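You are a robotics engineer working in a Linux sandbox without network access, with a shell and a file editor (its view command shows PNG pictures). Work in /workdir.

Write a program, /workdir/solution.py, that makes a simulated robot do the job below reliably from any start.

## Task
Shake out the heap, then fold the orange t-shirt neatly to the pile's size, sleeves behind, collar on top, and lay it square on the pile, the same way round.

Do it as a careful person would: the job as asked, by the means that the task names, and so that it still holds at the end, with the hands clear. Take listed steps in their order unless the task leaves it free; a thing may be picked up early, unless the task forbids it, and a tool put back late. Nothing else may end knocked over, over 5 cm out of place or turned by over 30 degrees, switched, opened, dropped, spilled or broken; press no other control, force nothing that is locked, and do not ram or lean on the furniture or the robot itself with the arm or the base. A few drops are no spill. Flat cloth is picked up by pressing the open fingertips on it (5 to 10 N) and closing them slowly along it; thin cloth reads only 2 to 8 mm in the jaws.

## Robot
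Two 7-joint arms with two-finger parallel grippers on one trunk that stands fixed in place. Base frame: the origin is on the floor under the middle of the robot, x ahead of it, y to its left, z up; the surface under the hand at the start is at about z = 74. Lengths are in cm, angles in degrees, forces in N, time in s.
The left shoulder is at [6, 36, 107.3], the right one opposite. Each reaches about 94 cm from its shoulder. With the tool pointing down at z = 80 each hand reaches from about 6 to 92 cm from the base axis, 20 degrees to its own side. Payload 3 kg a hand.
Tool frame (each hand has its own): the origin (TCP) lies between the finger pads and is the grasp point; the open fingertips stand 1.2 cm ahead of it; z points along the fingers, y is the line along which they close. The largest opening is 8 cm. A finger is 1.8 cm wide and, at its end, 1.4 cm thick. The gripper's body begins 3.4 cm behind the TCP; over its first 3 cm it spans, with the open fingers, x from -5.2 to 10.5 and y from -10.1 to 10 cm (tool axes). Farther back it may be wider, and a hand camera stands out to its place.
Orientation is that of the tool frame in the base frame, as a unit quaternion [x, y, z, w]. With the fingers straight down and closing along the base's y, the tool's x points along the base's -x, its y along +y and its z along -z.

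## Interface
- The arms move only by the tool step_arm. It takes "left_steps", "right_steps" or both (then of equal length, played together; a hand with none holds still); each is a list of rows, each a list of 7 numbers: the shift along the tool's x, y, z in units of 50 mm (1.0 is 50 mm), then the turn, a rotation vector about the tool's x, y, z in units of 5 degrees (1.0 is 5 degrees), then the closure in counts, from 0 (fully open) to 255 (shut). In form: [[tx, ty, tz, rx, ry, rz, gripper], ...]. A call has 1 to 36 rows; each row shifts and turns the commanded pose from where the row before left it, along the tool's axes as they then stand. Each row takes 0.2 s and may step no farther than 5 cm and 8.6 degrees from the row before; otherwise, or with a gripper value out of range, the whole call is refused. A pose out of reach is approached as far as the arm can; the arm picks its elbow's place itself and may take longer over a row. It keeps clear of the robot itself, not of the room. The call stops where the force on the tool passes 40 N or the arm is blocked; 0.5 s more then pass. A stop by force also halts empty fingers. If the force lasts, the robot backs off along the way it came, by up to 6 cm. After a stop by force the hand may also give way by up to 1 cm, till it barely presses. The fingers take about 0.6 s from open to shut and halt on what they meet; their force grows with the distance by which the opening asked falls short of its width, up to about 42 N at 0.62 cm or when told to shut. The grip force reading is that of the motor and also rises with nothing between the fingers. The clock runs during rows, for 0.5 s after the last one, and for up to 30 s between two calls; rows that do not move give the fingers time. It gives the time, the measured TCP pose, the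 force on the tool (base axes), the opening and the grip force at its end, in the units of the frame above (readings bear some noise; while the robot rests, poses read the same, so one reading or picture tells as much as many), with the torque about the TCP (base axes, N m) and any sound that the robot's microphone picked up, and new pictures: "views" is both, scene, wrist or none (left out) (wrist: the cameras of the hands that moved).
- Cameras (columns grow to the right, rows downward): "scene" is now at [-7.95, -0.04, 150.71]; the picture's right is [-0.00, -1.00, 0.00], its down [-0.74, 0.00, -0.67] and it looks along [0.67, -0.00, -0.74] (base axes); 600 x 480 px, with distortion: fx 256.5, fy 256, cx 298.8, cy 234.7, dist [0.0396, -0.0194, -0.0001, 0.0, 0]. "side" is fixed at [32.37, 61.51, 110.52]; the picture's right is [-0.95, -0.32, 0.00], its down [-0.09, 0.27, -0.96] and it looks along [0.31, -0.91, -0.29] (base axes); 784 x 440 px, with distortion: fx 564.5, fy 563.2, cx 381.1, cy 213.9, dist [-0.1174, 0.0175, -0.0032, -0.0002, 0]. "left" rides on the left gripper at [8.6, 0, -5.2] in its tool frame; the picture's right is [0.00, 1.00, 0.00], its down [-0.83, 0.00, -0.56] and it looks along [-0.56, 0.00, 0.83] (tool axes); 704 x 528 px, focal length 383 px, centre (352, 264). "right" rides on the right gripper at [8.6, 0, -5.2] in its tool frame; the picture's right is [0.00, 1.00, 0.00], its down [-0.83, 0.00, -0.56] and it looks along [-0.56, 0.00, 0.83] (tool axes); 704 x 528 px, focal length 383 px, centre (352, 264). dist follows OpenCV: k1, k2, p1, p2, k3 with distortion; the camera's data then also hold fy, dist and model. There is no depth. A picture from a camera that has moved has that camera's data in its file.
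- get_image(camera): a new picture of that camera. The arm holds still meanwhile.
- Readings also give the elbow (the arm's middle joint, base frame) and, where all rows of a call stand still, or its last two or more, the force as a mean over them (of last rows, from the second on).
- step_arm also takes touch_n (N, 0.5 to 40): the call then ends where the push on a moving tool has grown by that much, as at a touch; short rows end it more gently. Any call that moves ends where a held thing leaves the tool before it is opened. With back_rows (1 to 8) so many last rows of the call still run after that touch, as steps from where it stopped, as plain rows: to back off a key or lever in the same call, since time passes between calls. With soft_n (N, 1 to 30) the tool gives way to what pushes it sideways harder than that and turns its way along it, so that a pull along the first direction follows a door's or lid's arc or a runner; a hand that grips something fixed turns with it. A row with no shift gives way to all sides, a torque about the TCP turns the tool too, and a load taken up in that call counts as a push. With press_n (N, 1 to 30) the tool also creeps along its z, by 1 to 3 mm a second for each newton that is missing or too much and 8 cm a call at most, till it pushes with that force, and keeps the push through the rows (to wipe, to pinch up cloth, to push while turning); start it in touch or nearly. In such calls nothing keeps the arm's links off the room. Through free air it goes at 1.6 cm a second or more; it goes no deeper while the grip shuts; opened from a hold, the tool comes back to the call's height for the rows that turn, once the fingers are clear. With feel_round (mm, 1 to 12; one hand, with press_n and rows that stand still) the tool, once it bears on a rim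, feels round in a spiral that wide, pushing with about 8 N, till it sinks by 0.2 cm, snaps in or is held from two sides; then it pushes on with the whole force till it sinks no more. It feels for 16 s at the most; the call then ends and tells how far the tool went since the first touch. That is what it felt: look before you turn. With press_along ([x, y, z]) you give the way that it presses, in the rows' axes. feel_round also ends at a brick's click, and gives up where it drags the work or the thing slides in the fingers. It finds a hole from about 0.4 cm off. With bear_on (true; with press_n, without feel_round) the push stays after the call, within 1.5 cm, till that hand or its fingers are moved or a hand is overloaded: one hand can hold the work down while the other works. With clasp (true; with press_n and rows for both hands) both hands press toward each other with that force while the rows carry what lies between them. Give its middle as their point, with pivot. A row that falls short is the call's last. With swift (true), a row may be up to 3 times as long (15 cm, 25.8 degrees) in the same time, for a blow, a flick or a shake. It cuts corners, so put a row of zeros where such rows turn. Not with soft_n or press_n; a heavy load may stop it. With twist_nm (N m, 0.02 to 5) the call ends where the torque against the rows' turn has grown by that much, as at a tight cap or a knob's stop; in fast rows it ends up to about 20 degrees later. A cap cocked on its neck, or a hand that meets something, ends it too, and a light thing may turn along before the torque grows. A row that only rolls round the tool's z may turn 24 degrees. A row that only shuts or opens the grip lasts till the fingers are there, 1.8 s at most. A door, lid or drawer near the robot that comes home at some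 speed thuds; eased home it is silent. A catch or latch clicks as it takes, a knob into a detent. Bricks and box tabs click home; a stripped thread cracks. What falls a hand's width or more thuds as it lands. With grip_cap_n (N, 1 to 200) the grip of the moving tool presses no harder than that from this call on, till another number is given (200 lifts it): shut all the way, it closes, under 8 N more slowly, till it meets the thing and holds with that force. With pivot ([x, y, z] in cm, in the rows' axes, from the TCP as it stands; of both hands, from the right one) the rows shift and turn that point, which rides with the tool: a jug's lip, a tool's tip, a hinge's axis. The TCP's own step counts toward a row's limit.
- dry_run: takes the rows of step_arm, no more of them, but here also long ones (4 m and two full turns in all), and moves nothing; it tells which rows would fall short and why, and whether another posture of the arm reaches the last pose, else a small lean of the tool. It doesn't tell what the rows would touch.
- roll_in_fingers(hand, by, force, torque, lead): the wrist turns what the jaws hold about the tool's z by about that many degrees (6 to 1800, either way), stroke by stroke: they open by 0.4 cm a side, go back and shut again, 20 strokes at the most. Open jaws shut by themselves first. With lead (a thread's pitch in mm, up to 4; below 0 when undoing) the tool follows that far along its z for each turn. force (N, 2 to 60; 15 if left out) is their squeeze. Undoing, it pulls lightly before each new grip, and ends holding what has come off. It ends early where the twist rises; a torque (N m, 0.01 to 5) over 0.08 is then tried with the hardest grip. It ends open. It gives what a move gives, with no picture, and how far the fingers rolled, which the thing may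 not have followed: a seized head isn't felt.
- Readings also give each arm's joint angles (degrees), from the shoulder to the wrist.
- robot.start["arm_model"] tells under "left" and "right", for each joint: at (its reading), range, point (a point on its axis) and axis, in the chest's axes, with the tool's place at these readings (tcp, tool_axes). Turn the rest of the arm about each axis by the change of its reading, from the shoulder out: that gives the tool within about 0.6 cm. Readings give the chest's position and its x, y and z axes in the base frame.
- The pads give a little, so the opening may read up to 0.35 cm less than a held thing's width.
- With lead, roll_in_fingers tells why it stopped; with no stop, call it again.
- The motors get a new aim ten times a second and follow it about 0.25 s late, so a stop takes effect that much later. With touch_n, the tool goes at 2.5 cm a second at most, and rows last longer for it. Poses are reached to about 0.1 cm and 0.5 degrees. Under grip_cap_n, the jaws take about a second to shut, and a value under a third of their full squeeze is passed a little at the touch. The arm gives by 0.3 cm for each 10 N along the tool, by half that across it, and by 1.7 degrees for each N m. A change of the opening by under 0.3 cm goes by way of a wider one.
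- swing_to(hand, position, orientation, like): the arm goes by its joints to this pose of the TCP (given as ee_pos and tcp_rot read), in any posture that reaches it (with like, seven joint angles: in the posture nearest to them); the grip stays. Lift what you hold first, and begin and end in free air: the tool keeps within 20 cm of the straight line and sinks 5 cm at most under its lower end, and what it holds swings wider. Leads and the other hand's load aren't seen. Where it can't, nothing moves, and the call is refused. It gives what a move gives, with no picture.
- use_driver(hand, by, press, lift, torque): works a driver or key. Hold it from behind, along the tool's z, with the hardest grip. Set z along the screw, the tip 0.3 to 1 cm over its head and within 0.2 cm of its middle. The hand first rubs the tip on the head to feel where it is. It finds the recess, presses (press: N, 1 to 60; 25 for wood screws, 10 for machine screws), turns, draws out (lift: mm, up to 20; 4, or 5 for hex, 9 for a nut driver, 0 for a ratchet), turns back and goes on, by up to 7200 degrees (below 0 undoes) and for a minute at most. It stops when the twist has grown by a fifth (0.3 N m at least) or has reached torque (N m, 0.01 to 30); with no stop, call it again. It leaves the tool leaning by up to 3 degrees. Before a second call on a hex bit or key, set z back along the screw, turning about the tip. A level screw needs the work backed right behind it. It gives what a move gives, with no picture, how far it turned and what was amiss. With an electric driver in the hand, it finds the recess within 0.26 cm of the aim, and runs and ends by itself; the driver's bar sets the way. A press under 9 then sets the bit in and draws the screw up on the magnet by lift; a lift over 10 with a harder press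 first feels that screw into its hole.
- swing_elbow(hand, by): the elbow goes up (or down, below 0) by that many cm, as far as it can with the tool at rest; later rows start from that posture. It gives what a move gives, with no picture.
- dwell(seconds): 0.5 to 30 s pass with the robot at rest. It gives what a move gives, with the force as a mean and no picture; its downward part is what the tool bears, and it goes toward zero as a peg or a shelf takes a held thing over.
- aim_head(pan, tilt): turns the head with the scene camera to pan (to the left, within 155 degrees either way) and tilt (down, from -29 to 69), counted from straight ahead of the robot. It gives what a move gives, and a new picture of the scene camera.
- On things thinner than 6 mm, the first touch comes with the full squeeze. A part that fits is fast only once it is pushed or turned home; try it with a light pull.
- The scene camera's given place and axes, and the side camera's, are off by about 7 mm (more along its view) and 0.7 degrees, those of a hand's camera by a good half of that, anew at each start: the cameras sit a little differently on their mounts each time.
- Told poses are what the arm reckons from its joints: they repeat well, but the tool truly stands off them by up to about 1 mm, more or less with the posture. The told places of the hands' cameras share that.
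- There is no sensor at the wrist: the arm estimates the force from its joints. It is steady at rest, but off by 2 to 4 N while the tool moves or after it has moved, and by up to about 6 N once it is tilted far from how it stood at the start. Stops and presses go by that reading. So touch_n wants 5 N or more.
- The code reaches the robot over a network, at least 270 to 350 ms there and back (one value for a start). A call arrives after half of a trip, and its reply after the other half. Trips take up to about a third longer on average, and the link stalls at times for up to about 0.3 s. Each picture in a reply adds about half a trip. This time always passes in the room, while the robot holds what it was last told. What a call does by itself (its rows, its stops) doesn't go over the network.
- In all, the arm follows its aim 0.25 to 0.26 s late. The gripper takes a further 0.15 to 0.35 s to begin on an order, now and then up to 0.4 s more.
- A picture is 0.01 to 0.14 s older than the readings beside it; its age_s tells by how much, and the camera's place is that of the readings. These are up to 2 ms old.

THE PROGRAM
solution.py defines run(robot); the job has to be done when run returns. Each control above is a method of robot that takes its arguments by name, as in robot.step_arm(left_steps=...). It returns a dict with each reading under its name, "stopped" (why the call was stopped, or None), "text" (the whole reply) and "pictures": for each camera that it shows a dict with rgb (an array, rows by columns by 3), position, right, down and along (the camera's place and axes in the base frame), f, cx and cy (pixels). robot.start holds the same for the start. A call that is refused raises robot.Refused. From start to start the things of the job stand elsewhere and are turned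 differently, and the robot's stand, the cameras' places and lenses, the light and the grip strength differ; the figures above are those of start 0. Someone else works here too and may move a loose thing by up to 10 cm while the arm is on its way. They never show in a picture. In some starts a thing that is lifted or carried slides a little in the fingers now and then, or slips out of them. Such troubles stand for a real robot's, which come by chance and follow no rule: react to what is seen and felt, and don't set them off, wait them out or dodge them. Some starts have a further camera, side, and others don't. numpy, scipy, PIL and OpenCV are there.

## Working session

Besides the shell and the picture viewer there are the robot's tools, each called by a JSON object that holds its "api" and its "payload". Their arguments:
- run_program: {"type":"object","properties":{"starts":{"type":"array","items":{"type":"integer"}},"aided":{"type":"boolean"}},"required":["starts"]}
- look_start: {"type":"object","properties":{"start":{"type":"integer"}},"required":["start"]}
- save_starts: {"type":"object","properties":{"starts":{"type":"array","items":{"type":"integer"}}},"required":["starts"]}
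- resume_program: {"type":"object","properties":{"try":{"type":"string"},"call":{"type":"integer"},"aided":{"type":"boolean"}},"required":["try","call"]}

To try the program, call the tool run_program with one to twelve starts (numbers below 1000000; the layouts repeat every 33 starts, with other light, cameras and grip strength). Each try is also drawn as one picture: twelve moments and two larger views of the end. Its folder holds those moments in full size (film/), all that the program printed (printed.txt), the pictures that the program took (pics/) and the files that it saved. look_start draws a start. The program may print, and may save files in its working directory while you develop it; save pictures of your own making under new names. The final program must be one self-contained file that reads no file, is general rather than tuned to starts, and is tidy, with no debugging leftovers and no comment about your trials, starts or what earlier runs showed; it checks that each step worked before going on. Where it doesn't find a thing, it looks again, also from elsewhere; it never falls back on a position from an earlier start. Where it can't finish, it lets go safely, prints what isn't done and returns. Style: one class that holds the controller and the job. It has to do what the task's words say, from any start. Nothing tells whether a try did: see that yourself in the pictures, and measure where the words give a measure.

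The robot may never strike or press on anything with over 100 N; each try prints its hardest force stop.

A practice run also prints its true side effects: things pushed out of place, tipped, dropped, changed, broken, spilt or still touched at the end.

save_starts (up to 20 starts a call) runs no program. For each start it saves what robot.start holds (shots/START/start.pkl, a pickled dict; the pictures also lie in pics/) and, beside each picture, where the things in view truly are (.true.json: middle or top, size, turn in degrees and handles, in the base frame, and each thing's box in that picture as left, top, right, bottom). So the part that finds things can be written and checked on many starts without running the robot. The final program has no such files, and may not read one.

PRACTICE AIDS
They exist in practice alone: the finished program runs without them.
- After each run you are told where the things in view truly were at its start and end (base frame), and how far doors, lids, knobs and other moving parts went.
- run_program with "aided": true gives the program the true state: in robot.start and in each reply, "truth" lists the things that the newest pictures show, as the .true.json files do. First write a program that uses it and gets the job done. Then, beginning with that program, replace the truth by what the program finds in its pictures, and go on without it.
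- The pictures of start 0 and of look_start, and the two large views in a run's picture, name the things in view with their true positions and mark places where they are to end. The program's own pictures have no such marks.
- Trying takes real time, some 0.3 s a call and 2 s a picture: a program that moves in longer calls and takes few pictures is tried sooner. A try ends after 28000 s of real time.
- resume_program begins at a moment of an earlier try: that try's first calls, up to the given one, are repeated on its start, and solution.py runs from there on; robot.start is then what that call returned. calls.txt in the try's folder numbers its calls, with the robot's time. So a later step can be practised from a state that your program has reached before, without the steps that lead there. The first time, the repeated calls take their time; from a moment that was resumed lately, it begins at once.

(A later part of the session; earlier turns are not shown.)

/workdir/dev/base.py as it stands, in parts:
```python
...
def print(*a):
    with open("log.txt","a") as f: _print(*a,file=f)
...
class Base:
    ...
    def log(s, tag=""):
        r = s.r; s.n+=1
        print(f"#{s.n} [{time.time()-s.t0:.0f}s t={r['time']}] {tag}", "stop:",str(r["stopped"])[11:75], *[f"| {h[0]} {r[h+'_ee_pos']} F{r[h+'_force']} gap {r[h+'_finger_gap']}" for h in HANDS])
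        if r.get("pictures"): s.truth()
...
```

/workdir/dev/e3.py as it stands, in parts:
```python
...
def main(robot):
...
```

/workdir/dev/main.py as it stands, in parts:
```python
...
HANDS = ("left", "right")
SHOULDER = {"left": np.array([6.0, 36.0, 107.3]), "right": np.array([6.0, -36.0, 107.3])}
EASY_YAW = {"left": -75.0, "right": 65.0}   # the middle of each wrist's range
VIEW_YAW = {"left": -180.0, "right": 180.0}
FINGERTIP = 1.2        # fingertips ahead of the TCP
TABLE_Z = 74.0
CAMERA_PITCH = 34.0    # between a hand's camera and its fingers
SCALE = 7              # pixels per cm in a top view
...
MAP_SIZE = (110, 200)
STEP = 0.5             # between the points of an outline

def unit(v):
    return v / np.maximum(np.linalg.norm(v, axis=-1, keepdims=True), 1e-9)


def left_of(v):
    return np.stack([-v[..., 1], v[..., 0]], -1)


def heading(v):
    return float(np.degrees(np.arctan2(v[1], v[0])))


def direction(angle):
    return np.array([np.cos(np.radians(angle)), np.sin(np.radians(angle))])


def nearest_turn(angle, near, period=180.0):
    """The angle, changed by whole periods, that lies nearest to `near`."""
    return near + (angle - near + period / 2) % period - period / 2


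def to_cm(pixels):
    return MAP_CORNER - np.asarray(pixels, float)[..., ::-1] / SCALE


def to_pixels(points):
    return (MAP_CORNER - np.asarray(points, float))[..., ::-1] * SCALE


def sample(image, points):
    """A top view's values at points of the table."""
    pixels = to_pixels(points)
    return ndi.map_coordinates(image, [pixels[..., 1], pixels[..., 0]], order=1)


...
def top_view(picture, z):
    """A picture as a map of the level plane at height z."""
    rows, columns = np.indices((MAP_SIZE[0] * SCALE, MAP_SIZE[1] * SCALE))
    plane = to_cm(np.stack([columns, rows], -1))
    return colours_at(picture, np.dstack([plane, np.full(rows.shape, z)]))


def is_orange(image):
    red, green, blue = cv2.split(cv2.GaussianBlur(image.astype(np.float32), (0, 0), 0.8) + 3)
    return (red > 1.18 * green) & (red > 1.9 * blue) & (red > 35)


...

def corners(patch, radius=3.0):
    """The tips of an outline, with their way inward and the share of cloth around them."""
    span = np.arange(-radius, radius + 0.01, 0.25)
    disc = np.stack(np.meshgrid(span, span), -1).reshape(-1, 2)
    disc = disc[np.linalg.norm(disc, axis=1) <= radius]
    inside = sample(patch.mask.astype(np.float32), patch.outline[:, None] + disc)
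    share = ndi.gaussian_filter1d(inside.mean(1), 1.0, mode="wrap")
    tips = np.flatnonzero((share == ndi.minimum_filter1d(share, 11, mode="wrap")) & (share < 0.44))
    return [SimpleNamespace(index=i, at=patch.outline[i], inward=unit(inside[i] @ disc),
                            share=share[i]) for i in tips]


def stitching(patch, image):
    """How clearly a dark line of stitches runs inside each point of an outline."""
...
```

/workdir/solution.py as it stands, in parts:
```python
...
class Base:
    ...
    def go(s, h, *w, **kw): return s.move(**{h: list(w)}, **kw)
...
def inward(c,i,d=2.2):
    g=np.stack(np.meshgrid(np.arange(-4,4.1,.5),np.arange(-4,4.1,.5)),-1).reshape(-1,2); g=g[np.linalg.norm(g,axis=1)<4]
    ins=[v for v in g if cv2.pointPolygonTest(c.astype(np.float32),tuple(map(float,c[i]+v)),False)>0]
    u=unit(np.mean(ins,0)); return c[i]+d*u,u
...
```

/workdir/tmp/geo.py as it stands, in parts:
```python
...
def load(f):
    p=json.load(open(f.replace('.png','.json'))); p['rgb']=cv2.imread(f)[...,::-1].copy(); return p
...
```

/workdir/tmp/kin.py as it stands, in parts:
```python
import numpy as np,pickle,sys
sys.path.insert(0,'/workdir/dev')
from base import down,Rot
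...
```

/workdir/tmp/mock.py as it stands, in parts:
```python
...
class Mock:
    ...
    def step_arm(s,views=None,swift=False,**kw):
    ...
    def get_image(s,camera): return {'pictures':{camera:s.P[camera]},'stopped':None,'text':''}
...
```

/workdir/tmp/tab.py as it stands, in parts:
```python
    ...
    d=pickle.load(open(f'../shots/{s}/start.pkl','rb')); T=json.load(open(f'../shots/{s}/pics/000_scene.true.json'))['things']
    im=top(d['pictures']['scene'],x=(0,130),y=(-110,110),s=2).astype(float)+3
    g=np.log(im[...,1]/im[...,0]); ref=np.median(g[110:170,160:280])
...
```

```bash
cd /workdir; python3 - <<'E'
import re
s=open('dev/main.py').read()
a=s.index('def is_orange'); b=s.index('def corners')
s=s[:a]+'''def disc(radius):
    size = 2 * round(radius * SCALE) + 1
    return cv2.getStructuringElement(cv2.MORPH_ELLIPSE, (size, size))


def cloth_masks(image):
    """Where a top view shows orange cloth, print included, and where its pale print."""
    red, green, blue = cv2.split(cv2.GaussianBlur(image.astype(np.float32), (0, 0), 0.8) + 3)
    orange = ((red > 1.18 * green) & (red > 1.9 * blue) & (red > 35)).astype(np.uint8)
    orange = cv2.morphologyEx(orange, cv2.MORPH_OPEN, disc(0.3))
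    if not orange.any():
        return orange, orange
    among = cv2.morphologyEx(orange, cv2.MORPH_CLOSE, disc(4.0))
    pale = among & (red > 0.8 * np.median(red[orange > 0])) & (blue > 0.55 * red)
    return cv2.morphologyEx(orange | pale, cv2.MORPH_CLOSE, disc(0.3)), pale


def patches(mask, least_area):
    """The separate patches of a top view's mask, with their holes filled, largest first."""
    found = []
    for contour in cv2.findContours(mask, cv2.RETR_EXTERNAL, cv2.CHAIN_APPROX_NONE)[0]:
        area = cv2.contourArea(contour) / SCALE ** 2
        if area < least_area:
            continue
        filled = cv2.drawContours(np.zeros_like(mask), [contour], 0, 1, -1)
        line = ndi.gaussian_filter1d(to_cm(contour[:, 0]), 1.5, axis=0, mode="wrap")
        if cv2.contourArea(line.astype(np.float32), True) < 0:
            line = line[::-1]
        line = np.vstack([line, line[:1]])
        run = np.r_[0, np.cumsum(np.linalg.norm(np.diff(line, axis=0), axis=1))]
        even = np.arange(0, run[-1], STEP)
        outline = np.stack([np.interp(even, run, line[:, k]) for k in (0, 1)], 1)
        centre = to_cm(np.argwhere(filled).mean(0)[::-1])
        found.append(SimpleNamespace(mask=filled, outline=outline, area=area, centre=centre))
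    return sorted(found, key=lambda patch: -patch.area)


def table_edges(image, heap):
    """The x of the table's near edge and the y of its left edge."""
    tint = np.log(cv2.GaussianBlur(image.astype(np.float32), (0, 0), 4) + 3)
    tint = tint[..., 1] - tint[..., 0]
    around = cv2.dilate(heap.mask, disc(6.0)) > cv2.dilate(heap.mask, disc(3.0))
    alike = (np.abs(tint - np.median(tint[around]) - 0.1) < 0.2).astype(np.uint8)
    top = patches(cv2.morphologyEx(alike | heap.mask, cv2.MORPH_OPEN, disc(2.0)), heap.area / 2)
    outline = next(patch.outline for patch in top if sample(patch.mask, heap.centre[None])[0])
    return np.percentile(outline[:, 0], 8), np.percentile(outline[:, 1], 96)


'''+s[b:]
s=s.replace('''    disc = np.stack(np.meshgrid(span, span), -1).reshape(-1, 2)
    disc = disc[np.linalg.norm(disc, axis=1) <= radius]
    inside = sample(patch.mask.astype(np.float32), patch.outline[:, None] + disc)''','''    around = np.stack(np.meshgrid(span, span), -1).reshape(-1, 2)
    around = around[np.linalg.norm(around, axis=1) <= radius]
    inside = sample(patch.mask.astype(np.float32), patch.outline[:, None] + around)''').replace('inside[i] @ disc','inside[i] @ around')
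open('dev/main.py','w').write(s)
E
cat > tmp/t2.py <<'E'
import sys,pickle,json,time; sys.path.insert(0,'/workdir/dev')
from main import *
T=json.load(open('/workdir/tmp/tab.json'))
for s in range(35):
    st=pickle.load(open(f'/workdir/shots/{s}/start.pkl','rb')); t=time.time()
    im=top_view(st['pictures']['scene'],74); m,_=cloth_masks(im); P=patches(m,100)
    out=[]
    for p in P:
        (c,(w,h),a)=cv2.minAreaRect(p.outline.astype(np.float32)); p.fill=p.area/w/h; out.append((p.centre.round().tolist(),round(p.area),round(p.fill,2)))
    heap=max(P[:2],key=lambda p:p.centre[1])
    print(s,out,np.round(table_edges(im,heap)),np.round(T[str(s%33)][0])[[0,3]],round(time.time()-t,1))
E
python3 tmp/t2.py
```

```text
0 [([69.0, -33.0], 476, 0.91), ([67.0, 8.0], 359, 0.74), ([27.0, -8.0], 102, 0.61)] [32. 69.] [31. 70.] 0.4
1 [([60.0, -40.0], 480, 0.92), ([61.0, 3.0], 368, 0.74), ([21.0, -10.0], 163, 0.42)] [25. 64.] [24. 65.] 0.3
2 [([59.0, -28.0], 452, 0.91), ([60.0, -0.0], 365, 0.74), ([22.0, 2.0], 197, 0.7)] [25. 62.] [25. 63.] 0.3
3 [([63.0, -28.0], 455, 0.93), ([66.0, 1.0], 358, 0.74), ([23.0, -5.0], 126, 0.72)] [56. 11.] [25. 65.] 0.3
4 [([59.0, -26.0], 483, 0.92), ([60.0, 10.0], 375, 0.74), ([22.0, 5.0], 181, 0.62)] [25. 74.] [  0. 110.] 0.3
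5 [([62.0, -34.0], 461, 0.92), ([65.0, 0.0], 363, 0.74)] [25. 64.] [24. 65.] 0.3
6 [([72.0, -25.0], 479, 0.91), ([30.0, 4.0], 363, 0.86), ([71.0, 11.0], 349, 0.73)] [ 15. 100.] [35. 74.] 0.3
7 [([70.0, -50.0], 462, 0.91), ([71.0, -18.0], 357, 0.75), ([29.0, -7.0], 318, 0.79)] [34. 42.] [34. 43.] 0.3
8 [([66.0, -29.0], 446, 0.91), ([67.0, 10.0], 339, 0.73), ([25.0, 6.0], 238, 0.85)] [30. 69.] [29. 70.] 0.3
9 [([64.0, -29.0], 481, 0.92), ([61.0, 11.0], 373, 0.74)] [26. 74.] [26. 75.] 0.3
10 [([67.0, -27.0], 431, 0.9), ([25.0, 8.0], 384, 0.6), ([64.0, 5.0], 346, 0.74)] [ 15. 100.] [29. 69.] 0.3
11 [([60.0, -27.0], 437, 0.92), ([56.0, -1.0], 339, 0.74), ([20.0, -13.0], 140, 0.43)] [24. 62.] [23. 62.] 0.3
12 [([67.0, -23.0], 455, 0.92), ([68.0, 12.0], 350, 0.74), ([25.0, 6.0], 295, 0.77)] [30. 74.] [29. 76.] 0.3
13 [([68.0, -37.0], 468, 0.92), ([70.0, 2.0], 364, 0.75), ([25.0, 3.0], 294, 0.52)] [30. 64.] [29. 65.] 0.3
14 [([67.0, -26.0], 463, 0.91), ([26.0, 6.0], 385, 0.56), ([66.0, 4.0], 374, 0.74)] [ 15. 100.] [30. 67.] 0.3
15 [([62.0, -29.0], 465, 0.91), ([66.0, 1.0], 377, 0.75), ([22.0, 1.0], 195, 0.59)] [25. 63.] [24. 64.] 0.4
16 [([62.0, -33.0], 474, 0.91), ([65.0, 1.0], 373, 0.74), ([21.0, 3.0], 210, 0.42)] [24. 64.] [24. 65.] 0.3
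17 [([24.0, -6.0], 581, 0.62), ([66.0, -41.0], 489, 0.92), ([63.0, -9.0], 391, 0.75)] [19. 30.] [28. 54.] 0.3
18 [([61.0, -36.0], 477, 0.92), ([65.0, -2.0], 386, 0.75), ([23.0, -6.0], 271, 0.61)] [26. 62.] [26. 63.] 0.3
19 [([66.0, -66.0], 473, 0.91), ([68.0, -25.0], 361, 0.74), ([26.0, -18.0], 198, 0.77)] [31. 36.] [30. 36.] 0.3
20 [([60.0, -35.0], 501, 0.91), ([21.0, 3.0], 416, 0.64), ([65.0, 6.0], 382, 0.74)] [17. 25.] [24. 70.] 0.3
21 [([65.0, -18.0], 450, 0.92), ([25.0, 10.0], 442, 0.64), ([62.0, 11.0], 371, 0.74)] [ 15. 100.] [  0. 110.] 0.3
22 [([62.0, -35.0], 478, 0.92), ([63.0, 6.0], 363, 0.74), ([21.0, 1.0], 167, 0.71)] [24. 69.] [24. 70.] 0.4
23 [([58.0, -37.0], 458, 0.93), ([66.0, 2.0], 370, 0.75), ([21.0, -0.0], 177, 0.72)] [24. 64.] [24. 64.] 0.3
24 [([59.0, -29.0], 453, 0.92), ([54.0, 1.0], 350, 0.74), ([22.0, 1.0], 235, 0.62)] [26. 62.] [25. 62.] 0.3
25 [([63.0, -36.0], 438, 0.91), ([69.0, 1.0], 348, 0.74), ([25.0, -2.0], 208, 0.78)] [29. 64.] [28. 64.] 0.3
26 [([63.0, -33.0], 481, 0.91), ([64.0, 7.0], 374, 0.73), ([22.0, 6.0], 251, 0.56)] [26. 69.] [26. 70.] 0.3Traceback (most recent call last):
  File "/workdir/tmp/t2.py", line 11, in <module>
    print(s,out,np.round(table_edges(im,heap)),np.round(T[str(s%33)][0])[[0,3]],round(time.time()-t,1))
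                         ~~~~~~~~~~~^^^^^^^^^
  File "/workdir/dev/main.py", line 128, in table_edges
    outline = next(patch.outline for patch in top if sample(patch.mask, heap.centre[None])[0])
StopIteration
```

```bash
cd /workdir; cat > tmp/t3.py <<'E'
import sys,pickle,json,time; sys.path.insert(0,'/workdir/dev')
from main import *
ims=[]
for s in (3,4,6,17,21,27):
    st=pickle.load(open(f'/workdir/shots/{s}/start.pkl','rb'))
    im=top_view(st['pictures']['scene'],74)
    t=np.log(cv2.GaussianBlur(im.astype(np.float32),(0,0),4)+3); g=t[...,1]-(t[...,0]+t[...,2])/2
    ims.append(cv2.resize(np.hstack([im[...,::-1],cv2.applyColorMap(np.clip((g+.1)*500,0,255).astype(np.uint8),cv2.COLORMAP_JET)]),None,fx=.28,fy=.28,interpolation=cv2.INTER_AREA))
cv2.imwrite('/workdir/tmp/a.png',np.vstack([np.hstack(ims[i:i+2]) for i in (0,2,4)]))
E
python3 tmp/t3.py
```

```text
(no output)
```

View /workdir/tmp/a.png

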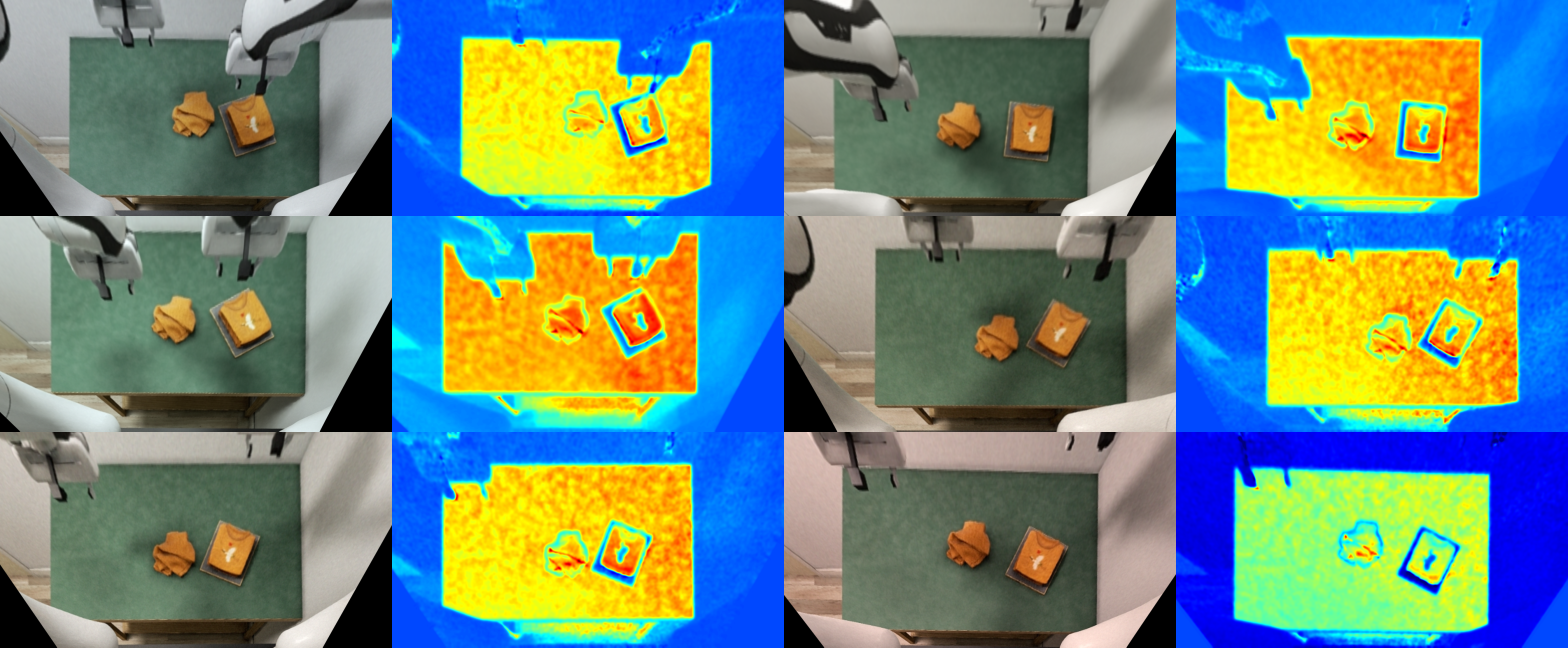

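```bash
cd /workdir; python3 - <<'E'
s=open('dev/main.py').read()
a=s.index('def table_edges'); b=s.index('def corners')
s=s[:a]+'''def table_bounds(image):
    """The lowest and the highest x and y of the green table top in the middle of a top view."""
    tint = np.log(cv2.GaussianBlur(image.astype(np.float32), (0, 0), 4) + 3)
    tint = tint[..., 1] - tint[..., 0]
    rows, columns = np.array(tint.shape) // 3
    green = tint > np.median(tint[rows:-rows // 2, columns:-columns]) - 0.11
    top = patches(cv2.morphologyEx(green.astype(np.uint8), cv2.MORPH_OPEN, disc(2.0)), 0)[0]
    return np.percentile(top.outline, [3, 97], axis=0)


'''+s[b:]
open('dev/main.py','w').write(s)
E
cat > tmp/t2.py <<'E'
import sys,pickle,json,time; sys.path.insert(0,'/workdir/dev')
from main import *
T=json.load(open('/workdir/tmp/tab.json'))
for s in range(35):
    st=pickle.load(open(f'/workdir/shots/{s}/start.pkl','rb')); t=time.time()
    im=top_view(st['pictures']['scene'],74); B=table_bounds(im)
    im=top_view(st['pictures']['scene'],77); m,_=cloth_masks(im)
    a,b=to_pixels(B).astype(int); m&=cv2.rectangle(m*0,tuple(a.tolist()),tuple(b.tolist()),1,-1); P=patches(m,100)
    out=[]
    for p in P:
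        (c,(w,h),a)=cv2.minAreaRect(p.outline.astype(np.float32)); p.fill=p.area/w/h; out.append((p.centre.round().tolist(),round(p.fill,2)))
    print(s,out,B.round().ravel(),T[str(s%33)][1])
E
python3 tmp/t2.py
```

```text
0 [([66.0, -32.0], 0.91), ([64.0, 7.0], 0.74)] [ 31. -62. 114.  69.] [63.5, -30.5]
1 [([57.0, -39.0], 0.92), ([59.0, 2.0], 0.74)] [ 24. -64. 105.  64.] [57.4, -38.6]
2 [([56.0, -26.0], 0.91), ([57.0, -0.0], 0.74)] [ 25. -64. 104.  63.] [55.5, -26.2]
3 [([60.0, -27.0], 0.93), ([63.0, 1.0], 0.74)] [ 25. -62. 105.  64.] [59.7, -27.4]
4 [([56.0, -25.0], 0.92), ([58.0, 10.0], 0.74)] [ 25. -55. 106.  74.] [55.9, -24.5]
5 [([59.0, -32.0], 0.92), ([62.0, 0.0], 0.74)] [ 25. -65. 106.  64.] [58.1, -31.9]
6 [([69.0, -24.0], 0.91), ([68.0, 10.0], 0.73)] [ 35. -56. 116.  74.] [68.0, -22.6]
7 [([67.0, -48.0], 0.91), ([68.0, -17.0], 0.75)] [ 34. -82. 112.  42.] [68.0, -48.9]
8 [([63.0, -28.0], 0.91), ([64.0, 9.0], 0.74)] [ 29. -55. 109.  69.] [62.7, -26.6]
9 [([62.0, -28.0], 0.92), ([58.0, 10.0], 0.74)] [ 26. -56. 108.  74.] [59.3, -26.7]
10 [([64.0, -26.0], 0.91), ([61.0, 5.0], 0.74)] [ 30. -57. 107.  68.] [64.6, -27.5]
11 [([57.0, -26.0], 0.92), ([53.0, -1.0], 0.74)] [ 24. -64. 101.  62.] [59.0, -26.1]
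12 [([64.0, -22.0], 0.92), ([65.0, 11.0], 0.73)] [ 29. -53. 109.  75.] [64.3, -22.3]
13 [([65.0, -35.0], 0.91), ([67.0, 2.0], 0.74)] [ 29. -63. 109.  64.] [65.7, -36.0]
14 [([64.0, -25.0], 0.91), ([63.0, 4.0], 0.74)] [ 30. -61. 111.  67.] [62.7, -23.1]
15 [([59.0, -28.0], 0.91), ([63.0, 1.0], 0.75)] [ 24. -65. 104.  64.] [58.8, -28.1]
16 [([59.0, -31.0], 0.91), ([62.0, 1.0], 0.74)] [ 24. -63. 102.  64.] [59.7, -32.0]
17 [([64.0, -40.0], 0.92), ([60.0, -9.0], 0.75)] [ 29. -74. 108.  53.] [64.3, -39.5]
18 [([58.0, -35.0], 0.92), ([62.0, -2.0], 0.75)] [ 26. -67. 106.  62.] [56.4, -36.2]
19 [([63.0, -64.0], 0.9), ([65.0, -24.0], 0.74)] [ 30. -90. 109.  36.] [62.6, -62.7]
20 [([57.0, -34.0], 0.92), ([62.0, 6.0], 0.74)] [ 25. -60. 104.  69.] [56.3, -33.4]
21 [([62.0, -17.0], 0.92), ([60.0, 11.0], 0.74)] [ 30. -54. 108.  74.] [61.3, -17.8]
22 [([59.0, -33.0], 0.92), ([61.0, 6.0], 0.74)] [ 24. -60. 105.  69.] [58.7, -32.3]
23 [([55.0, -36.0], 0.93), ([63.0, 2.0], 0.75)] [ 24. -64. 102.  64.] [56.1, -35.9]
24 [([57.0, -28.0], 0.92), ([52.0, 1.0], 0.74)] [ 25. -64. 104.  62.] [56.1, -27.2]
25 [([60.0, -34.0], 0.91), ([66.0, 1.0], 0.74)] [ 29. -63. 107.  64.] [61.4, -35.0]
26 [([60.0, -32.0], 0.91), ([61.0, 7.0], 0.73)] [ 26. -59. 106.  70.] [58.4, -31.5]
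27 [([58.0, -29.0], 0.91), ([65.0, 5.0], 0.74)] [ 24. -59. 106.  70.] [58.3, -28.5]
28 [([59.0, -36.0], 0.91), ([64.0, 3.0], 0.74)] [ 24. -64. 103.  63.] [58.8, -35.9]
29 [([71.0, -50.0], 0.9), ([67.0, -8.0], 0.74)] [ 35. -76. 118.  54.] [68.5, -48.6]
30 [([60.0, -35.0], 0.91), ([62.0, 0.0], 0.75)] [ 25. -65. 106.  65.] [59.3, -34.0]
31 [([60.0, -26.0], 0.92), ([63.0, 6.0], 0.74)] [ 25. -61. 105.  67.] [59.0, -24.1]
32 [([62.0, -27.0], 0.92), ([57.0, 6.0], 0.74)] [ 30. -59. 108.  68.] [61.8, -27.2]
33 [([62.0, -32.0], 0.91), ([60.0, 6.0], 0.75)] [ 28. -61. 107.  66.] [63.5, -30.5]
34 [([59.0, -39.0], 0.9), ([60.0, 2.0], 0.74)] [ 26. -64. 105.  63.] [57.4, -38.6]
```

```bash
cd /workdir; python3 - <<'E'
s=open('dev/main.py').read()
s=s.replace('''STEP = 0.5 ''','''PARTS = {"at": slice(0, 2), "z": 2, "yaw": 3, "lean": slice(4, 6), "opening": 6}
STEP = 0.5 ''')
s+='''

def frame_of(patch, near):
    """The rectangle around a patch; its axis is the side's direction nearest to `near`."""
    axis = direction(nearest_turn(cv2.minAreaRect(patch.outline.astype(np.float32))[2], near, 90))
    axes = np.array([axis, left_of(axis)])
    low, high = np.percentile(patch.outline @ axes.T, [1, 99], axis=0)
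    length, width = high - low
    return SimpleNamespace(centre=(low + high) / 2 @ axes, axis=axis, length=length, width=width,
                           fill=patch.area / length / width)


def line_through(points, near):
    """A point and the direction, on the side of `near`, of the line that most points lie on."""
    fit = cv2.fitLine(points.astype(np.float32), cv2.DIST_L1, 0, 0.01, 0.01).ravel().astype(float)
    return fit[2:], fit[:2] * np.sign(fit[:2] @ near)


def orientation(yaw, lean):
    """The fingers point down, are turned by yaw and then swing out along the vector `lean`."""
    return (Rot.from_rotvec([lean[1], -lean[0], 0], degrees=True)
            * Rot.from_euler("yz", [180, yaw], degrees=True))


def in_reach(hand, at, z, lean):
    fingers = orientation(0, lean).apply([0, 0, 1])
    flange = np.r_[at, z] - 20.7 * fingers - SHOULDER[hand]
    return np.hypot(flange @ fingers, np.linalg.norm(np.cross(flange, fingers)) - 8.8) < 68


def spot(hand, at, z, lean=(0, 0), **more):
    """A waypoint, with as much further lean away from the shoulder as the arm needs."""
    outward = unit(at - SHOULDER[hand][:2])
    leans = [lean + outward * angle for angle in range(0, 56, 2)]
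    lean = next((each for each in leans if in_reach(hand, at, z, each)), leans[-1])
    return dict(at=at, z=z, lean=lean, **more)


def abreast(middle, z, span, line=90.0, lean=(0, 0)):
    """Waypoints for both hands, `span` apart on a line whose heading leads to the left one."""
    half = direction(line) * span / 2
    return {"left": spot("left", middle + half, z, lean, yaw=line - 180),
            "right": spot("right", middle - half, z, lean, yaw=line)}


def row_between(start, end):
    before, after = orientation(start[3], start[4:6]), orientation(end[3], end[4:6])
    shift = before.inv().apply(end[:3] - start[:3]) / 5
    turn = (before.inv() * after).as_rotvec(degrees=True) / 5
    return [*np.round(np.r_[shift, turn], 6).tolist(), round(255 * (1 - float(end[6]) / 8))]


class ShirtFolder:
    """Drives both arms through the job. A step that fails raises RuntimeError."""

    def __init__(self, robot):
        self.robot = robot
        self.readings = robot.start
        self.opening = dict.fromkeys(HANDS, 8.0)
        self.camera_error = dict.fromkeys(HANDS, np.zeros(2))
        self.table = self.pile = self.pile_z = self.near_x = self.work_y = None

    # Moving

    def pose(self, hand):
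        """x, y, z, yaw, the lean's x and y, and the opening."""
        tool = Rot.from_quat(self.readings[hand + "_tcp_rot"])
        fingers = tool.apply([0, 0, 1])
        lean = unit(fingers[:2]) * np.degrees(np.arctan2(np.hypot(*fingers[:2]), -fingers[2]))
        yaw = -(orientation(0, lean).inv() * tool).as_rotvec(degrees=True)[2]
        return np.r_[self.readings[hand + "_ee_pos"], nearest_turn(yaw, EASY_YAW[hand], 360),
                     lean, self.opening[hand]]

    def move(self, *legs, pace=4.5, **options):
        """Goes through legs {hand: waypoint}. What a waypoint doesn't name stays as it is."""
        tracks = {hand: [self.pose(hand)] for leg in legs for hand in leg}
        for leg in legs:
            goals, count = {hand: track[-1].copy() for hand, track in tracks.items()}, 1
            for hand, waypoint in leg.items():
                for name in PARTS.keys() & waypoint.keys():
                    goals[hand][PARTS[name]] = waypoint[name]
                goals[hand][:3] += waypoint.get("by", 0)
                change = goals[hand] - tracks[hand][-1]
                needed = max(np.linalg.norm(change[:3]) / pace, np.linalg.norm(change[3:6]) / 7.4)
                count = max(count, waypoint.get("rows", int(np.ceil(needed))))
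            for hand, track in tracks.items():
                steps = np.linspace(track[-1], goals[hand], count + 1)[1:]
                if "rows" not in leg.get(hand, {}):
                    steps[:, 6] = goals[hand][6]
                track.extend(steps)
        rows = {hand: list(map(row_between, track, track[1:])) for hand, track in tracks.items()}
        for first in range(0, max(map(len, rows.values())), 36):
            self.readings = self.robot.step_arm(
                **{hand + "_steps": rows[hand][first:first + 36] for hand in rows}, **options)
            aims = {hand: track[:first + 37][-1] for hand, track in tracks.items()}
            self.opening.update({hand: aim[6] for hand, aim in aims.items()})
            stopped = self.readings["stopped"]
            if stopped and "touch_n" in options and "left the tool" not in stopped:
                return
            if stopped:
                raise RuntimeError(stopped)
            miss = max(np.linalg.norm(self.pose(hand)[:3] - aim[:3]) for hand, aim in aims.items())
            if miss > 3 and "press_n" not in options:
                raise RuntimeError("a hand did not get to its place")

    def parked(self, hand):
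        y = self.work_y + 32 if hand == "left" else self.pile.centre[1] - 5
        return dict(at=(38, max(y, self.table[0, 1] + 20)), z=104, yaw=EASY_YAW[hand], lean=(0, 0))

    def pinch(self, grips, width=4.0, clear=4.5):
        """Pinches the cloth at {hand: (point, yaw)}, coming down from `clear` over the table."""
        over = {hand: self.parked(hand) for hand in HANDS}
        for hand, (at, yaw) in grips.items():
            leans = [direction(yaw + 180) * angle for angle in (8, 0, 16, -8, 24, -16, 32, -22)]
            lean = next((each for each in leans if in_reach(hand, at, TABLE_Z + 1, each)), None)
            if lean is None:
                raise RuntimeError("the cloth lies out of reach")
            over[hand] = dict(at=at, z=TABLE_Z + clear + 7, yaw=yaw, lean=lean, opening=width)
        self.move(over, {hand: dict(z=TABLE_Z + clear) for hand in grips})
        self.move({hand: dict(z=TABLE_Z + 0.6) for hand in grips}, pace=1, touch_n=6)
        self.close(grips)

    def close(self, hands):
        self.move({hand: dict(by=(0, 0, -0.02), rows=3) for hand in hands},
                  {hand: dict(by=(0, 0, -0.06), opening=0, rows=4) for hand in hands},
                  {hand: dict(rows=1) for hand in hands}, press_n=7)
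        self.move({hand: dict(by=(0, 0, 0.4), rows=2) for hand in hands},
                  {hand: dict(rows=2) for hand in hands})
        self.check_hold(hands)

    def check_hold(self, hands):
        if any(self.readings[hand + "_finger_gap"] < 0.08 for hand in hands):
            raise RuntimeError("the cloth is not in the fingers")

    def let_go(self, hands, away=(0, 0)):
        """Opens the fingers, strokes the pinched edge flat along `away` and rises."""
        self.move({hand: dict(opening=2.0) for hand in hands},
                  {hand: dict(rows=2) for hand in hands},
                  {hand: dict(by=(*np.multiply(away, 4.5), 0.3), rows=4) for hand in hands},
                  {hand: dict(by=(0, 0, 8), opening=4.0) for hand in hands})

    def shake(self, hands):
        strokes = [{hand: dict(by=(0, 0, rise), rows=1) for hand in hands} for rise in (-8, 0, 8, 0)]
        self.move(*strokes * 2, swift=True)
        self.check_hold(hands)

    def span(self):
        return float(np.linalg.norm(self.pose("left")[:2] - self.pose("right")[:2]))

    def pinch_both(self, one, other, **options):
        """Pinches two points with a hand each. Gives the heading from the right one to the left."""
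        if (one - other) @ (0.3, 1) < 0:
            one, other = other, one
        line = nearest_turn(heading(one - other), 90, 360)
        self.pinch({"left": (one, line - 180), "right": (other, line)}, **options)
        return line

    # Looking

    def picture_from(self, hand, at, yaw=None):
        """A picture from a hand's camera, looking straight down on a point."""
        yaw = VIEW_YAW[hand] if yaw is None else yaw
        side = direction(yaw + 180)
        leg = {each: self.parked(each) for each in HANDS}
        leg[hand] = dict(at=at - 4.2 * side, z=TABLE_Z + 43, yaw=yaw, lean=CAMERA_PITCH * side,
                         opening=8.0)
        self.move(leg)
        picture = self.robot.get_image(camera=hand)["pictures"][hand]
        return {**picture, "position": picture["position"] - np.r_[self.camera_error[hand], 0]}

    def cloth_in(self, picture, z, without_pile=False):
        """The patches of cloth that a picture shows on the table."""
        image = top_view(picture, z)
        cloth, pale = cloth_masks(image)
        allowed = cv2.rectangle(np.zeros_like(cloth), *to_pixels(self.table).astype(int).tolist(), 1, -1)
        if without_pile:
            box = cv2.boxPoints((self.pile.centre, (self.pile.length + 5, self.pile.width + 5),
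                                 heading(self.pile.axis)))
            eye = picture["position"]
            top = eye[:2] + (box - eye[:2]) * (eye[2] - z) / (eye[2] - self.pile_z)
            cv2.fillConvexPoly(allowed, cv2.convexHull(to_pixels([*box, *top]).astype(np.int32)), 0)
        found = patches(cloth & allowed, 60)
        for patch in found:
            patch.image = image
            patch.print_area = np.count_nonzero(pale & patch.mask) / SCALE ** 2
        return found

    def patch_at(self, picture, at, z):
        found = self.cloth_in(picture, z)
        if not found:
            raise RuntimeError("no cloth is in view")
        return min(found, key=lambda patch: np.linalg.norm(patch.centre - at))

    def calibrate(self, hand, at):
        """Finds a camera's mounting error: it turns with the camera, while the cloth stays."""
        turn = -VIEW_YAW[hand] / 2
        turned, plain = (self.patch_at(self.picture_from(hand, at, VIEW_YAW[hand] + angle), at,
                                       TABLE_Z).centre for angle in (turn, 0))
        rotation = np.array([direction(turn), direction(turn + 90)]).T
        error = np.linalg.solve(np.eye(2) - rotation, plain - turned)
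        if np.linalg.norm(error) < 2:
            self.camera_error[hand] = self.camera_error[hand] + error

    def survey(self):
        picture = self.robot.get_image(camera="scene")["pictures"]["scene"]
        self.table = table_bounds(top_view(picture, TABLE_Z))
        found = self.cloth_in(picture, TABLE_Z + 3)[:2]
        heap, pile = sorted((frame_of(patch, 0) for patch in found), key=lambda frame: frame.fill)
        self.pile = pile
        self.near_x = max(self.table[0, 0] + 6, 37)
        self.work_y = min(max(pile.centre[1] + 45, 6), self.table[1, 1] - 29)
        self.calibrate("right", pile.centre)
        self.move({"right": dict(at=pile.centre, z=TABLE_Z + 10, lean=(0, 0), opening=3.0)})
        self.move({"right": dict(z=TABLE_Z + 2)}, pace=0.4, touch_n=6)
        self.pile_z = self.pose("right")[2] - FINGERTIP
        self.move({"right": dict(by=(0, 0, 4))})
        self.find_pile()
        self.calibrate("left", heap.centre)

    def find_pile(self):
        patch = self.patch_at(self.picture_from("right", self.pile.centre), self.pile.centre,
                              self.pile_z)
        pile = frame_of(patch, heading(self.pile.axis))
        self.pile = pile
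        return patch

    def look(self):
        picture = self.picture_from("left", np.array([self.near_x + 15, self.work_y]))
        found = self.cloth_in(picture, TABLE_Z + 0.5, without_pile=True)
        if not found:
            raise RuntimeError("the shirt is not in view")
        return found[0]

    def find_hem(self, shirt):
        """The two ends of a long, straight, stitched piece of the outline, or None."""
        tips, stitched = corners(shirt), np.clip(stitching(shirt, shirt.image) / 0.05, 0, 1)
        best, best_score = None, 0.5
        for first in tips:
            for last in tips:
                count = (last.index - first.index) % len(stitched)
                chord = np.linalg.norm(last.at - first.at)
                if max(1.3 * self.pile.width, 0.9 * count * STEP) < chord < 1.9 * self.pile.width:
                    score = np.roll(stitched, -first.index)[:count].mean() + 0.6 - first.share - last.share
                    if score > best_score:
                        best, best_score = (first, last), score
        return best

    def measure_flat(self, shirt, hem):
        """The middle line and the sizes of a shirt that lies open, or None."""
        base = (hem[0].at + hem[1].at) / 2
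        width = np.linalg.norm(hem[1].at - hem[0].at)
        along = (shirt.outline - base) @ left_of(unit(hem[1].at - hem[0].at))
        if along.max() < 1.18 * width:
            return None
        top = shirt.outline[along > along.max() - 2.5]
        order = top @ (hem[1].at - hem[0].at)
        axis = unit((top[order.argmin()] + top[order.argmax()]) / 2 - base)
        along, across = ((shirt.outline - base) @ np.array([axis, left_of(axis)]).T).T
        mirrored = shirt.outline - 2 * across[:, None] * left_of(axis)
        skew = np.linalg.norm(mirrored[:, None] - shirt.outline, axis=2).min(1).max()
        sleeve = min(across.max(), -across.min()) - width / 2
        return SimpleNamespace(base=base, axis=axis, width=width, length=along.max(), along=along,
                               across=across, skew=skew, sleeve=sleeve,
                               even=skew < 3.5 and sleeve > 0.17 * width, face_up=shirt.print_area > 6)

    # Shaking out

    def lift_by_corner(self, shirt):
        """Shakes the shirt out from one corner and draws it out on the table."""
        stitched = ndi.uniform_filter1d(np.clip(stitching(shirt, shirt.image) / 0.06, 0, 1), 15, mode="wrap")
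        tip = max(corners(shirt), key=lambda tip: 0.2 * stitched[tip.index] - tip.share - 0.1 * tip.inward[1])
        at = tip.at + 1.5 * tip.inward
        hand = "left"
        self.pinch({hand: (at, nearest_turn(heading(tip.inward) + 90, EASY_YAW[hand]))}, clear=7)
        start = np.array([self.near_x + 15, self.work_y - 22])
        self.move({hand: spot(hand, at, TABLE_Z + 26)}, {hand: spot(hand, start + (0, 12), TABLE_Z + 56)})
        self.shake([hand])
        self.move({hand: spot(hand, start, TABLE_Z + 42, yaw=-25)},
                  {hand: spot(hand, start + (6, 46), TABLE_Z + 4)})
        self.let_go([hand])

    def hang_and_lay(self, tips, drop, forward=False):
        """Stretches and shakes the shirt between two corners, and draws it out on the table."""
        self.pinch_both(*tips)
        middle = np.array([self.near_x + 20, self.work_y])
        self.move({hand: dict(by=(0, 0, 6)) for hand in HANDS},
                  abreast(middle, TABLE_Z + drop + 7, self.span()))
        self.move(abreast(middle, TABLE_Z + drop + 7, 56), pace=1, touch_n=5)
        span = self.span() - 1.5
        self.move(abreast(middle, TABLE_Z + drop + 9, span))
        self.shake(HANDS)
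        way = np.array([1.0 if forward else -1.0, 0])
        self.move(abreast(middle - way * (18 if forward else 24), TABLE_Z + drop, span),
                  abreast(middle + way * 20, TABLE_Z + 2.6, span, lean=(0, 0) if forward else (22, 0)))
        self.check_hold(HANDS)
        self.let_go(HANDS, way)

    def spread(self):
        """Shakes the shirt out till it lies flat and face up."""
        held_by = 0
        for _ in range(self.ROUNDS):
            shirt = self.look()
            hem = self.find_hem(shirt)
            flat = hem and self.measure_flat(shirt, hem)
            if flat and flat.even and flat.face_up and abs(flat.axis[0]) > 0.95:
                return flat
            try:
                if hem:
                    edge = unit(hem[1].at - hem[0].at)
                    tips = [hem[0].at + 1.8 * edge + 1.3 * left_of(edge), hem[1].at - 1.8 * edge + 1.3 * left_of(edge)]
                    top_faces_robot = edge @ (0.3, 1) > 0
                    self.hang_and_lay(tips, 42, forward=bool(flat) and flat.face_up == top_faces_robot)
                elif held_by == 0:
                    self.lift_by_corner(shirt)
                else:
                    tips = corners(shirt)
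                    tail = (0, -1) if held_by == 1 else (1, 0)
                    first = max(tips, key=lambda tip: tip.at @ tail - (20 if held_by == 1 else 80) * tip.share)
                    second = max(tips, key=lambda tip: np.linalg.norm(tip.at - first.at) - 0.5 * tip.at @ tail)
                    self.hang_and_lay([tip.at + 2 * tip.inward for tip in (first, second)], 38)
                held_by = 2 if hem or held_by else 1
            except RuntimeError as setback:
                self.recover(setback)
                held_by = 0
        raise RuntimeError("the shirt would not come flat")

    def recover(self, setback):
        """Puts down whatever is still held."""
        holding = [hand for hand in HANDS if self.opening[hand] == 0 and self.readings[hand + "_finger_gap"] > 0.08]
        if holding:
            self.move({hand: spot(hand, np.array([self.near_x + 6, self.pose(hand)[1]]), TABLE_Z + 8) for hand in holding})
        self.let_go(HANDS)

    # Folding

    def fold_first_side(self, flat):
        """Lifts the shirt by one fold line and lays it face down, so that this side falls on top."""
        side = -np.sign(flat.axis[0]) * (self.pile.width / 2 + 0.2)
        shoulder = flat.along[np.abs(flat.across - side) < 1].max()
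        origin = flat.base + side * left_of(flat.axis)
        line = self.pinch_both(origin + 1.5 * flat.axis, origin + (shoulder - 2.5) * flat.axis)
        span, drop = self.span(), np.abs(flat.across).max() + abs(side)
        middle = np.array([self.near_x + 20, self.work_y])
        here = (self.pose("left")[:2] + self.pose("right")[:2]) / 2
        self.move({hand: dict(by=(0, 0, 6)) for hand in HANDS},
                  *[abreast(here + share * (middle - here), TABLE_Z + (drop + 6) * share ** 0.5, span,
                            line + share * (90 - line)) for share in (0.2, 0.4, 0.6, 0.8, 1)], views="scene")
        self.check_hold(HANDS)
        self.move(abreast(middle + (drop - 13, 0), TABLE_Z + drop, span),
                  abreast(middle - (12, 0), TABLE_Z + 6, span, lean=(22, 0)),
                  abreast(middle - (18, 0), TABLE_Z + 2.6, span, lean=(22, 0)))
        self.check_hold(HANDS)
        self.let_go(HANDS, (-1, 0))
        return np.array([0, np.sign(flat.axis[0])])

    def measure_strip(self, to_collar):
        """The shirt's outline along and across its folded near edge, counted from the hem."""
        shirt = self.look()
        normal = left_of(unit(np.roll(shirt.outline, -3, 0) - np.roll(shirt.outline, 3, 0)))
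        origin, axis = line_through(shirt.outline[(normal[:, 0] > 0.9) & (shirt.outline[:, 0] < shirt.centre[0])], to_collar)
        axes = np.array([axis, left_of(axis) * np.sign(left_of(axis)[0])])
        local = (shirt.outline - origin) @ axes.T
        hem = np.percentile(local[:, 0], 6)
        along, across = local[:, 0] - hem, local[:, 1]
        top = across[along > along.max() - 1.5]
        return SimpleNamespace(shirt=shirt, origin=origin + hem * axis, axes=axes, along=along, across=across,
                               length=along.max(), collar=(top.min() + top.max()) / 2)

    def turn_over(self, ends, way, height):
        """Takes what the hands hold over to {hand: point} in a flat arch, and lets go."""
        starts = {hand: self.pose(hand) for hand in ends}
        legs = []
        for angle in np.linspace(0, np.pi, 9)[1:]:
            share = (1 - np.cos(angle)) / 2
            legs.append({hand: spot(hand, start[:2] + share * (ends[hand] - start[:2]),
                                    start[2] + share * (height - start[2])
                                    + 0.36 * np.sin(angle) * np.linalg.norm(ends[hand] - start[:2]),
                                    start[4:6] - way * 24 * angle / np.pi)
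                         for hand, start in starts.items()})
        self.move(*legs, pace=2.5)
        self.check_hold(ends)
        self.let_go(ends, way)

    def fold_second_side(self, strip):
        width = np.clip(2 * strip.collar, self.pile.width - 1.5, self.pile.width + 0.5)
        cuff = strip.across.argmax()
        hem = np.array([1.7, strip.across[np.abs(strip.along - 2) < 1].max() - 1.3])
        grips = np.array([hem, (strip.along[cuff], strip.across[cuff] - 2)])
        ends = grips * (1, -1) + (0, 2 * width - 1)
        hands = HANDS if strip.axes[0, 1] < 0 else HANDS[::-1]
        self.pinch({hand: (strip.origin + grip @ strip.axes, nearest_turn(heading(strip.axes[0]), EASY_YAW[hand]))
                    for hand, grip in zip(hands, grips)})
        self.turn_over(dict(zip(hands, strip.origin + ends @ strip.axes)), -strip.axes[1], TABLE_Z + 3.4)

    def fold_in_half(self, strip):
        middle = np.median(strip.across[strip.across > 0.8 * strip.across.max()]) / 2
        grip = strip.origin + (strip.length - 2.8, middle) @ strip.axes
        end = strip.origin + (1.8, middle) @ strip.axes
        hand = "left"
        self.pinch({hand: (grip, nearest_turn(heading(strip.axes[1]), -180))})
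        self.turn_over({hand: end}, -strip.axes[0], TABLE_Z + 4)

    def carry(self, to_collar):
        packet = frame_of(self.look(), heading(to_collar))
        self.find_pile()
        pile = self.pile
        grip = packet.centre - (packet.length / 2 - 2) * packet.axis
        self.pinch({"right": (grip, nearest_turn(heading(packet.axis) + 90, 90, 360))}, width=6, clear=6)
        yaw = heading(pile.axis) + 90
        end = pile.centre - (packet.length / 2 - 1.5) * pile.axis
        high = self.pile_z + packet.length
        self.move({"right": spot("right", grip + 5 * packet.axis, TABLE_Z + 12)},
                  {"right": spot("right", grip + 16 * packet.axis, high + 4)}, pace=2.5, views="scene")
        self.check_hold(["right"])
        self.move({"right": spot("right", end + (pile.length + 2) * pile.axis, high + 4, yaw=yaw)},
                  {"right": dict(z=high - 2)}, pace=3, views="scene")
        self.move({"right": spot("right", end + (pile.length - 8) * pile.axis, high - 5, 15 * pile.axis)},
                  {"right": spot("right", end + 3 * pile.axis, self.pile_z + 7, 35 * pile.axis)},
                  {"right": spot("right", end, self.pile_z + 2.6, 40 * pile.axis)}, pace=2)
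        self.check_hold(["right"])
        self.let_go(["right"], -pile.axis)

    ROUNDS = 6

    def run(self):
        self.survey()
        to_collar = self.fold_first_side(self.spread())
        self.fold_second_side(self.measure_strip(to_collar))
        self.fold_in_half(self.measure_strip(to_collar))
        self.carry(-to_collar)
        self.find_pile()


def run(robot):
    ShirtFolder(robot).run()
'''
open('dev/main.py','w').write(s)
E
cat > dev/dbg.py <<'E'


# ---------------------------------------------------------------- development wrapper
import time, traceback, inspect, pickle
T0 = time.time()
def log(*a):
    with open("log.txt", "a") as f: print(*a, file=f)
def brief(v):
    if isinstance(v, SimpleNamespace): return {k: brief(x) for k, x in vars(v).items() if np.size(x) < 5 and not isinstance(x, SimpleNamespace)}
    if isinstance(v, (tuple, list)): return [brief(x) for x in v]
    if isinstance(v, dict): return {k: brief(x) for k, x in v.items()}
    try: return np.round(np.asarray(v, float), 2).tolist() if v is not None else None
    except Exception: return str(v)
class Spy:
    def __init__(s, robot): s.r = robot; s.start = robot.start; s.Refused = robot.Refused; s.n = 0
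    def __getattr__(s, name):
        def call(**kw):
            r = getattr(s.r, name)(**kw); s.n += 1
            who = [f.function for f in inspect.stack(0)[1:7] if f.function not in ("move", "wrapped", "<genexpr>")][0]
            if "time" in r:
                log(f"#{s.n} [{time.time()-T0:.0f}s t={r['time']}] {who}", *[f"| {h[0]} {np.round(r[h+'_ee_pos'],1).tolist()} F{np.round(r[h+'_force']).astype(int).tolist()} g{r[h+'_finger_gap']}/{r[h+'_gripper_force']:.0f}" for h in HANDS if h + "_steps" in kw], "STOP " + str(r["stopped"]) if r["stopped"] else "")
                s.text = r["text"]
            else: log(f"#{s.n} {name} {kw}")
            t = r.get("truth") if r.get("pictures") else None
            for x in (t.get("things") if isinstance(t, dict) else t) or []:
                if "own_corners" in x: log("      truth", {k: v for k, v in x.items() if k in ("own_corners", "lies_open", "neck", "top_z")})
            return r
        return call
def traced(name):
    f = getattr(ShirtFolder, name)
    def wrapped(self, *a, **k):
        if name in ("pinch", "recover"): log("  >", name, brief(a), k)
        if name == "recover": log(self.robot.text[-300:])
        r = f(self, *a, **k)
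        if r is not None: log("  <", name, brief(r))
        if name in ("survey", "find_pile"): log("  state", brief({k: v for k, v in vars(self).items() if k in ("pile", "pile_z", "camera_error", "table", "near_x", "work_y")}))
        if name in ("look", "find_pile") and r is not None:
            c = (self.near_x + 20, self.work_y) if name == "look" else self.pile.centre
            im = r.image.copy(); cv2.polylines(im, [to_pixels(r.outline).round().astype(np.int32)], True, (0, 0, 255), 1)
            self._v = (f"v{self.robot.n:03d}{name[0]}.jpg", im, to_pixels(c).astype(int)); draw(self, [])
        return r
    def pre(self, *a, **k):
        if name == "pinch" and hasattr(self, "_v"): draw(self, a[0].values())
        return wrapped(self, *a, **k)
    setattr(ShirtFolder, name, pre)
def draw(self, grips):
    f, im, c = self._v
    for at, yaw in grips:
        cv2.line(im, *[tuple(to_pixels(at + s * direction(yaw + 90)).round().astype(int).tolist()) for s in (-2, 2)], (255, 0, 255), 2)
    cv2.imwrite(f, cv2.getRectSubPix(im, (460, 420), (float(c[0]), float(c[1])))[..., ::-1], [1, 92])
for n in ("survey", "find_pile", "look", "find_hem", "measure_flat", "measure_strip", "pinch", "recover"): traced(n)
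def start_no(robot):
    return KEYS.get(str(np.round(robot.start["left_ee_pos"], 1).tolist()), -1)
def run(robot):
    try:
        log("start", start_no(robot)); experiment(Spy(robot), start_no(robot))
    except Exception as e:
        log(traceback.format_exc()); print("EXC", repr(e)[:150])
def experiment(robot, no): ShirtFolder(robot).run()
E
cat > dev/mk.sh <<'E'
#!/bin/bash
# mk.sh [experiment file]: builds the debug solution.py and runs it on the mock
cd /workdir
python3 - > dev/keys.py <<'P'
import pickle,glob,numpy as np
print("KEYS =",{str(np.round(pickle.load(open(f,'rb'))['left_ee_pos'],1).tolist()):int(f.split('/')[1]) for f in glob.glob('shots/*/start.pkl')})
P
cat dev/main.py dev/dbg.py dev/keys.py $1 > solution.py
E
chmod +x dev/mk.sh; dev/mk.sh; cat dev/keys.py | head -c 600; python3 -c "
exec(open('/workdir/dev/keys.py').read()); print(len(KEYS))"
```

```text
KEYS = {'[64.0, 19.0, 100.9]': 3, '[63.5, 22.4, 104.1]': 23, '[52.8, 26.1, 99.9]': 33, '[51.7, 31.7, 109.2]': 8, '[53.1, 25.5, 100.5]': 5, '[64.8, 11.4, 101.6]': 17, '[54.5, 29.9, 99.2]': 26, '[52.5, 29.2, 107.1]': 27, '[57.4, 38.9, 101.1]': 21, '[54.7, 38.3, 109.1]': 9, '[55.2, 21.5, 101.4]': 2, '[54.0, 18.1, 100.1]': 11, '[56.8, 17.9, 104.0]': 25, '[57.6, 18.4, 109.6]': 13, '[54.6, 27.5, 99.8]': 6, '[59.3, 27.8, 105.4]': 14, '[63.0, 2.8, 103.4]': 19, '[52.3, 8.1, 99.2]': 29, '[46.8, 22.7, 101.6]': 30, '[58.5, 20.9, 99.4]': 24, '[62.4, 4.4, 108.0]': 7, '[49.1, 19.8, 104.8]': 0, '[51.1, 27.5, 35
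```

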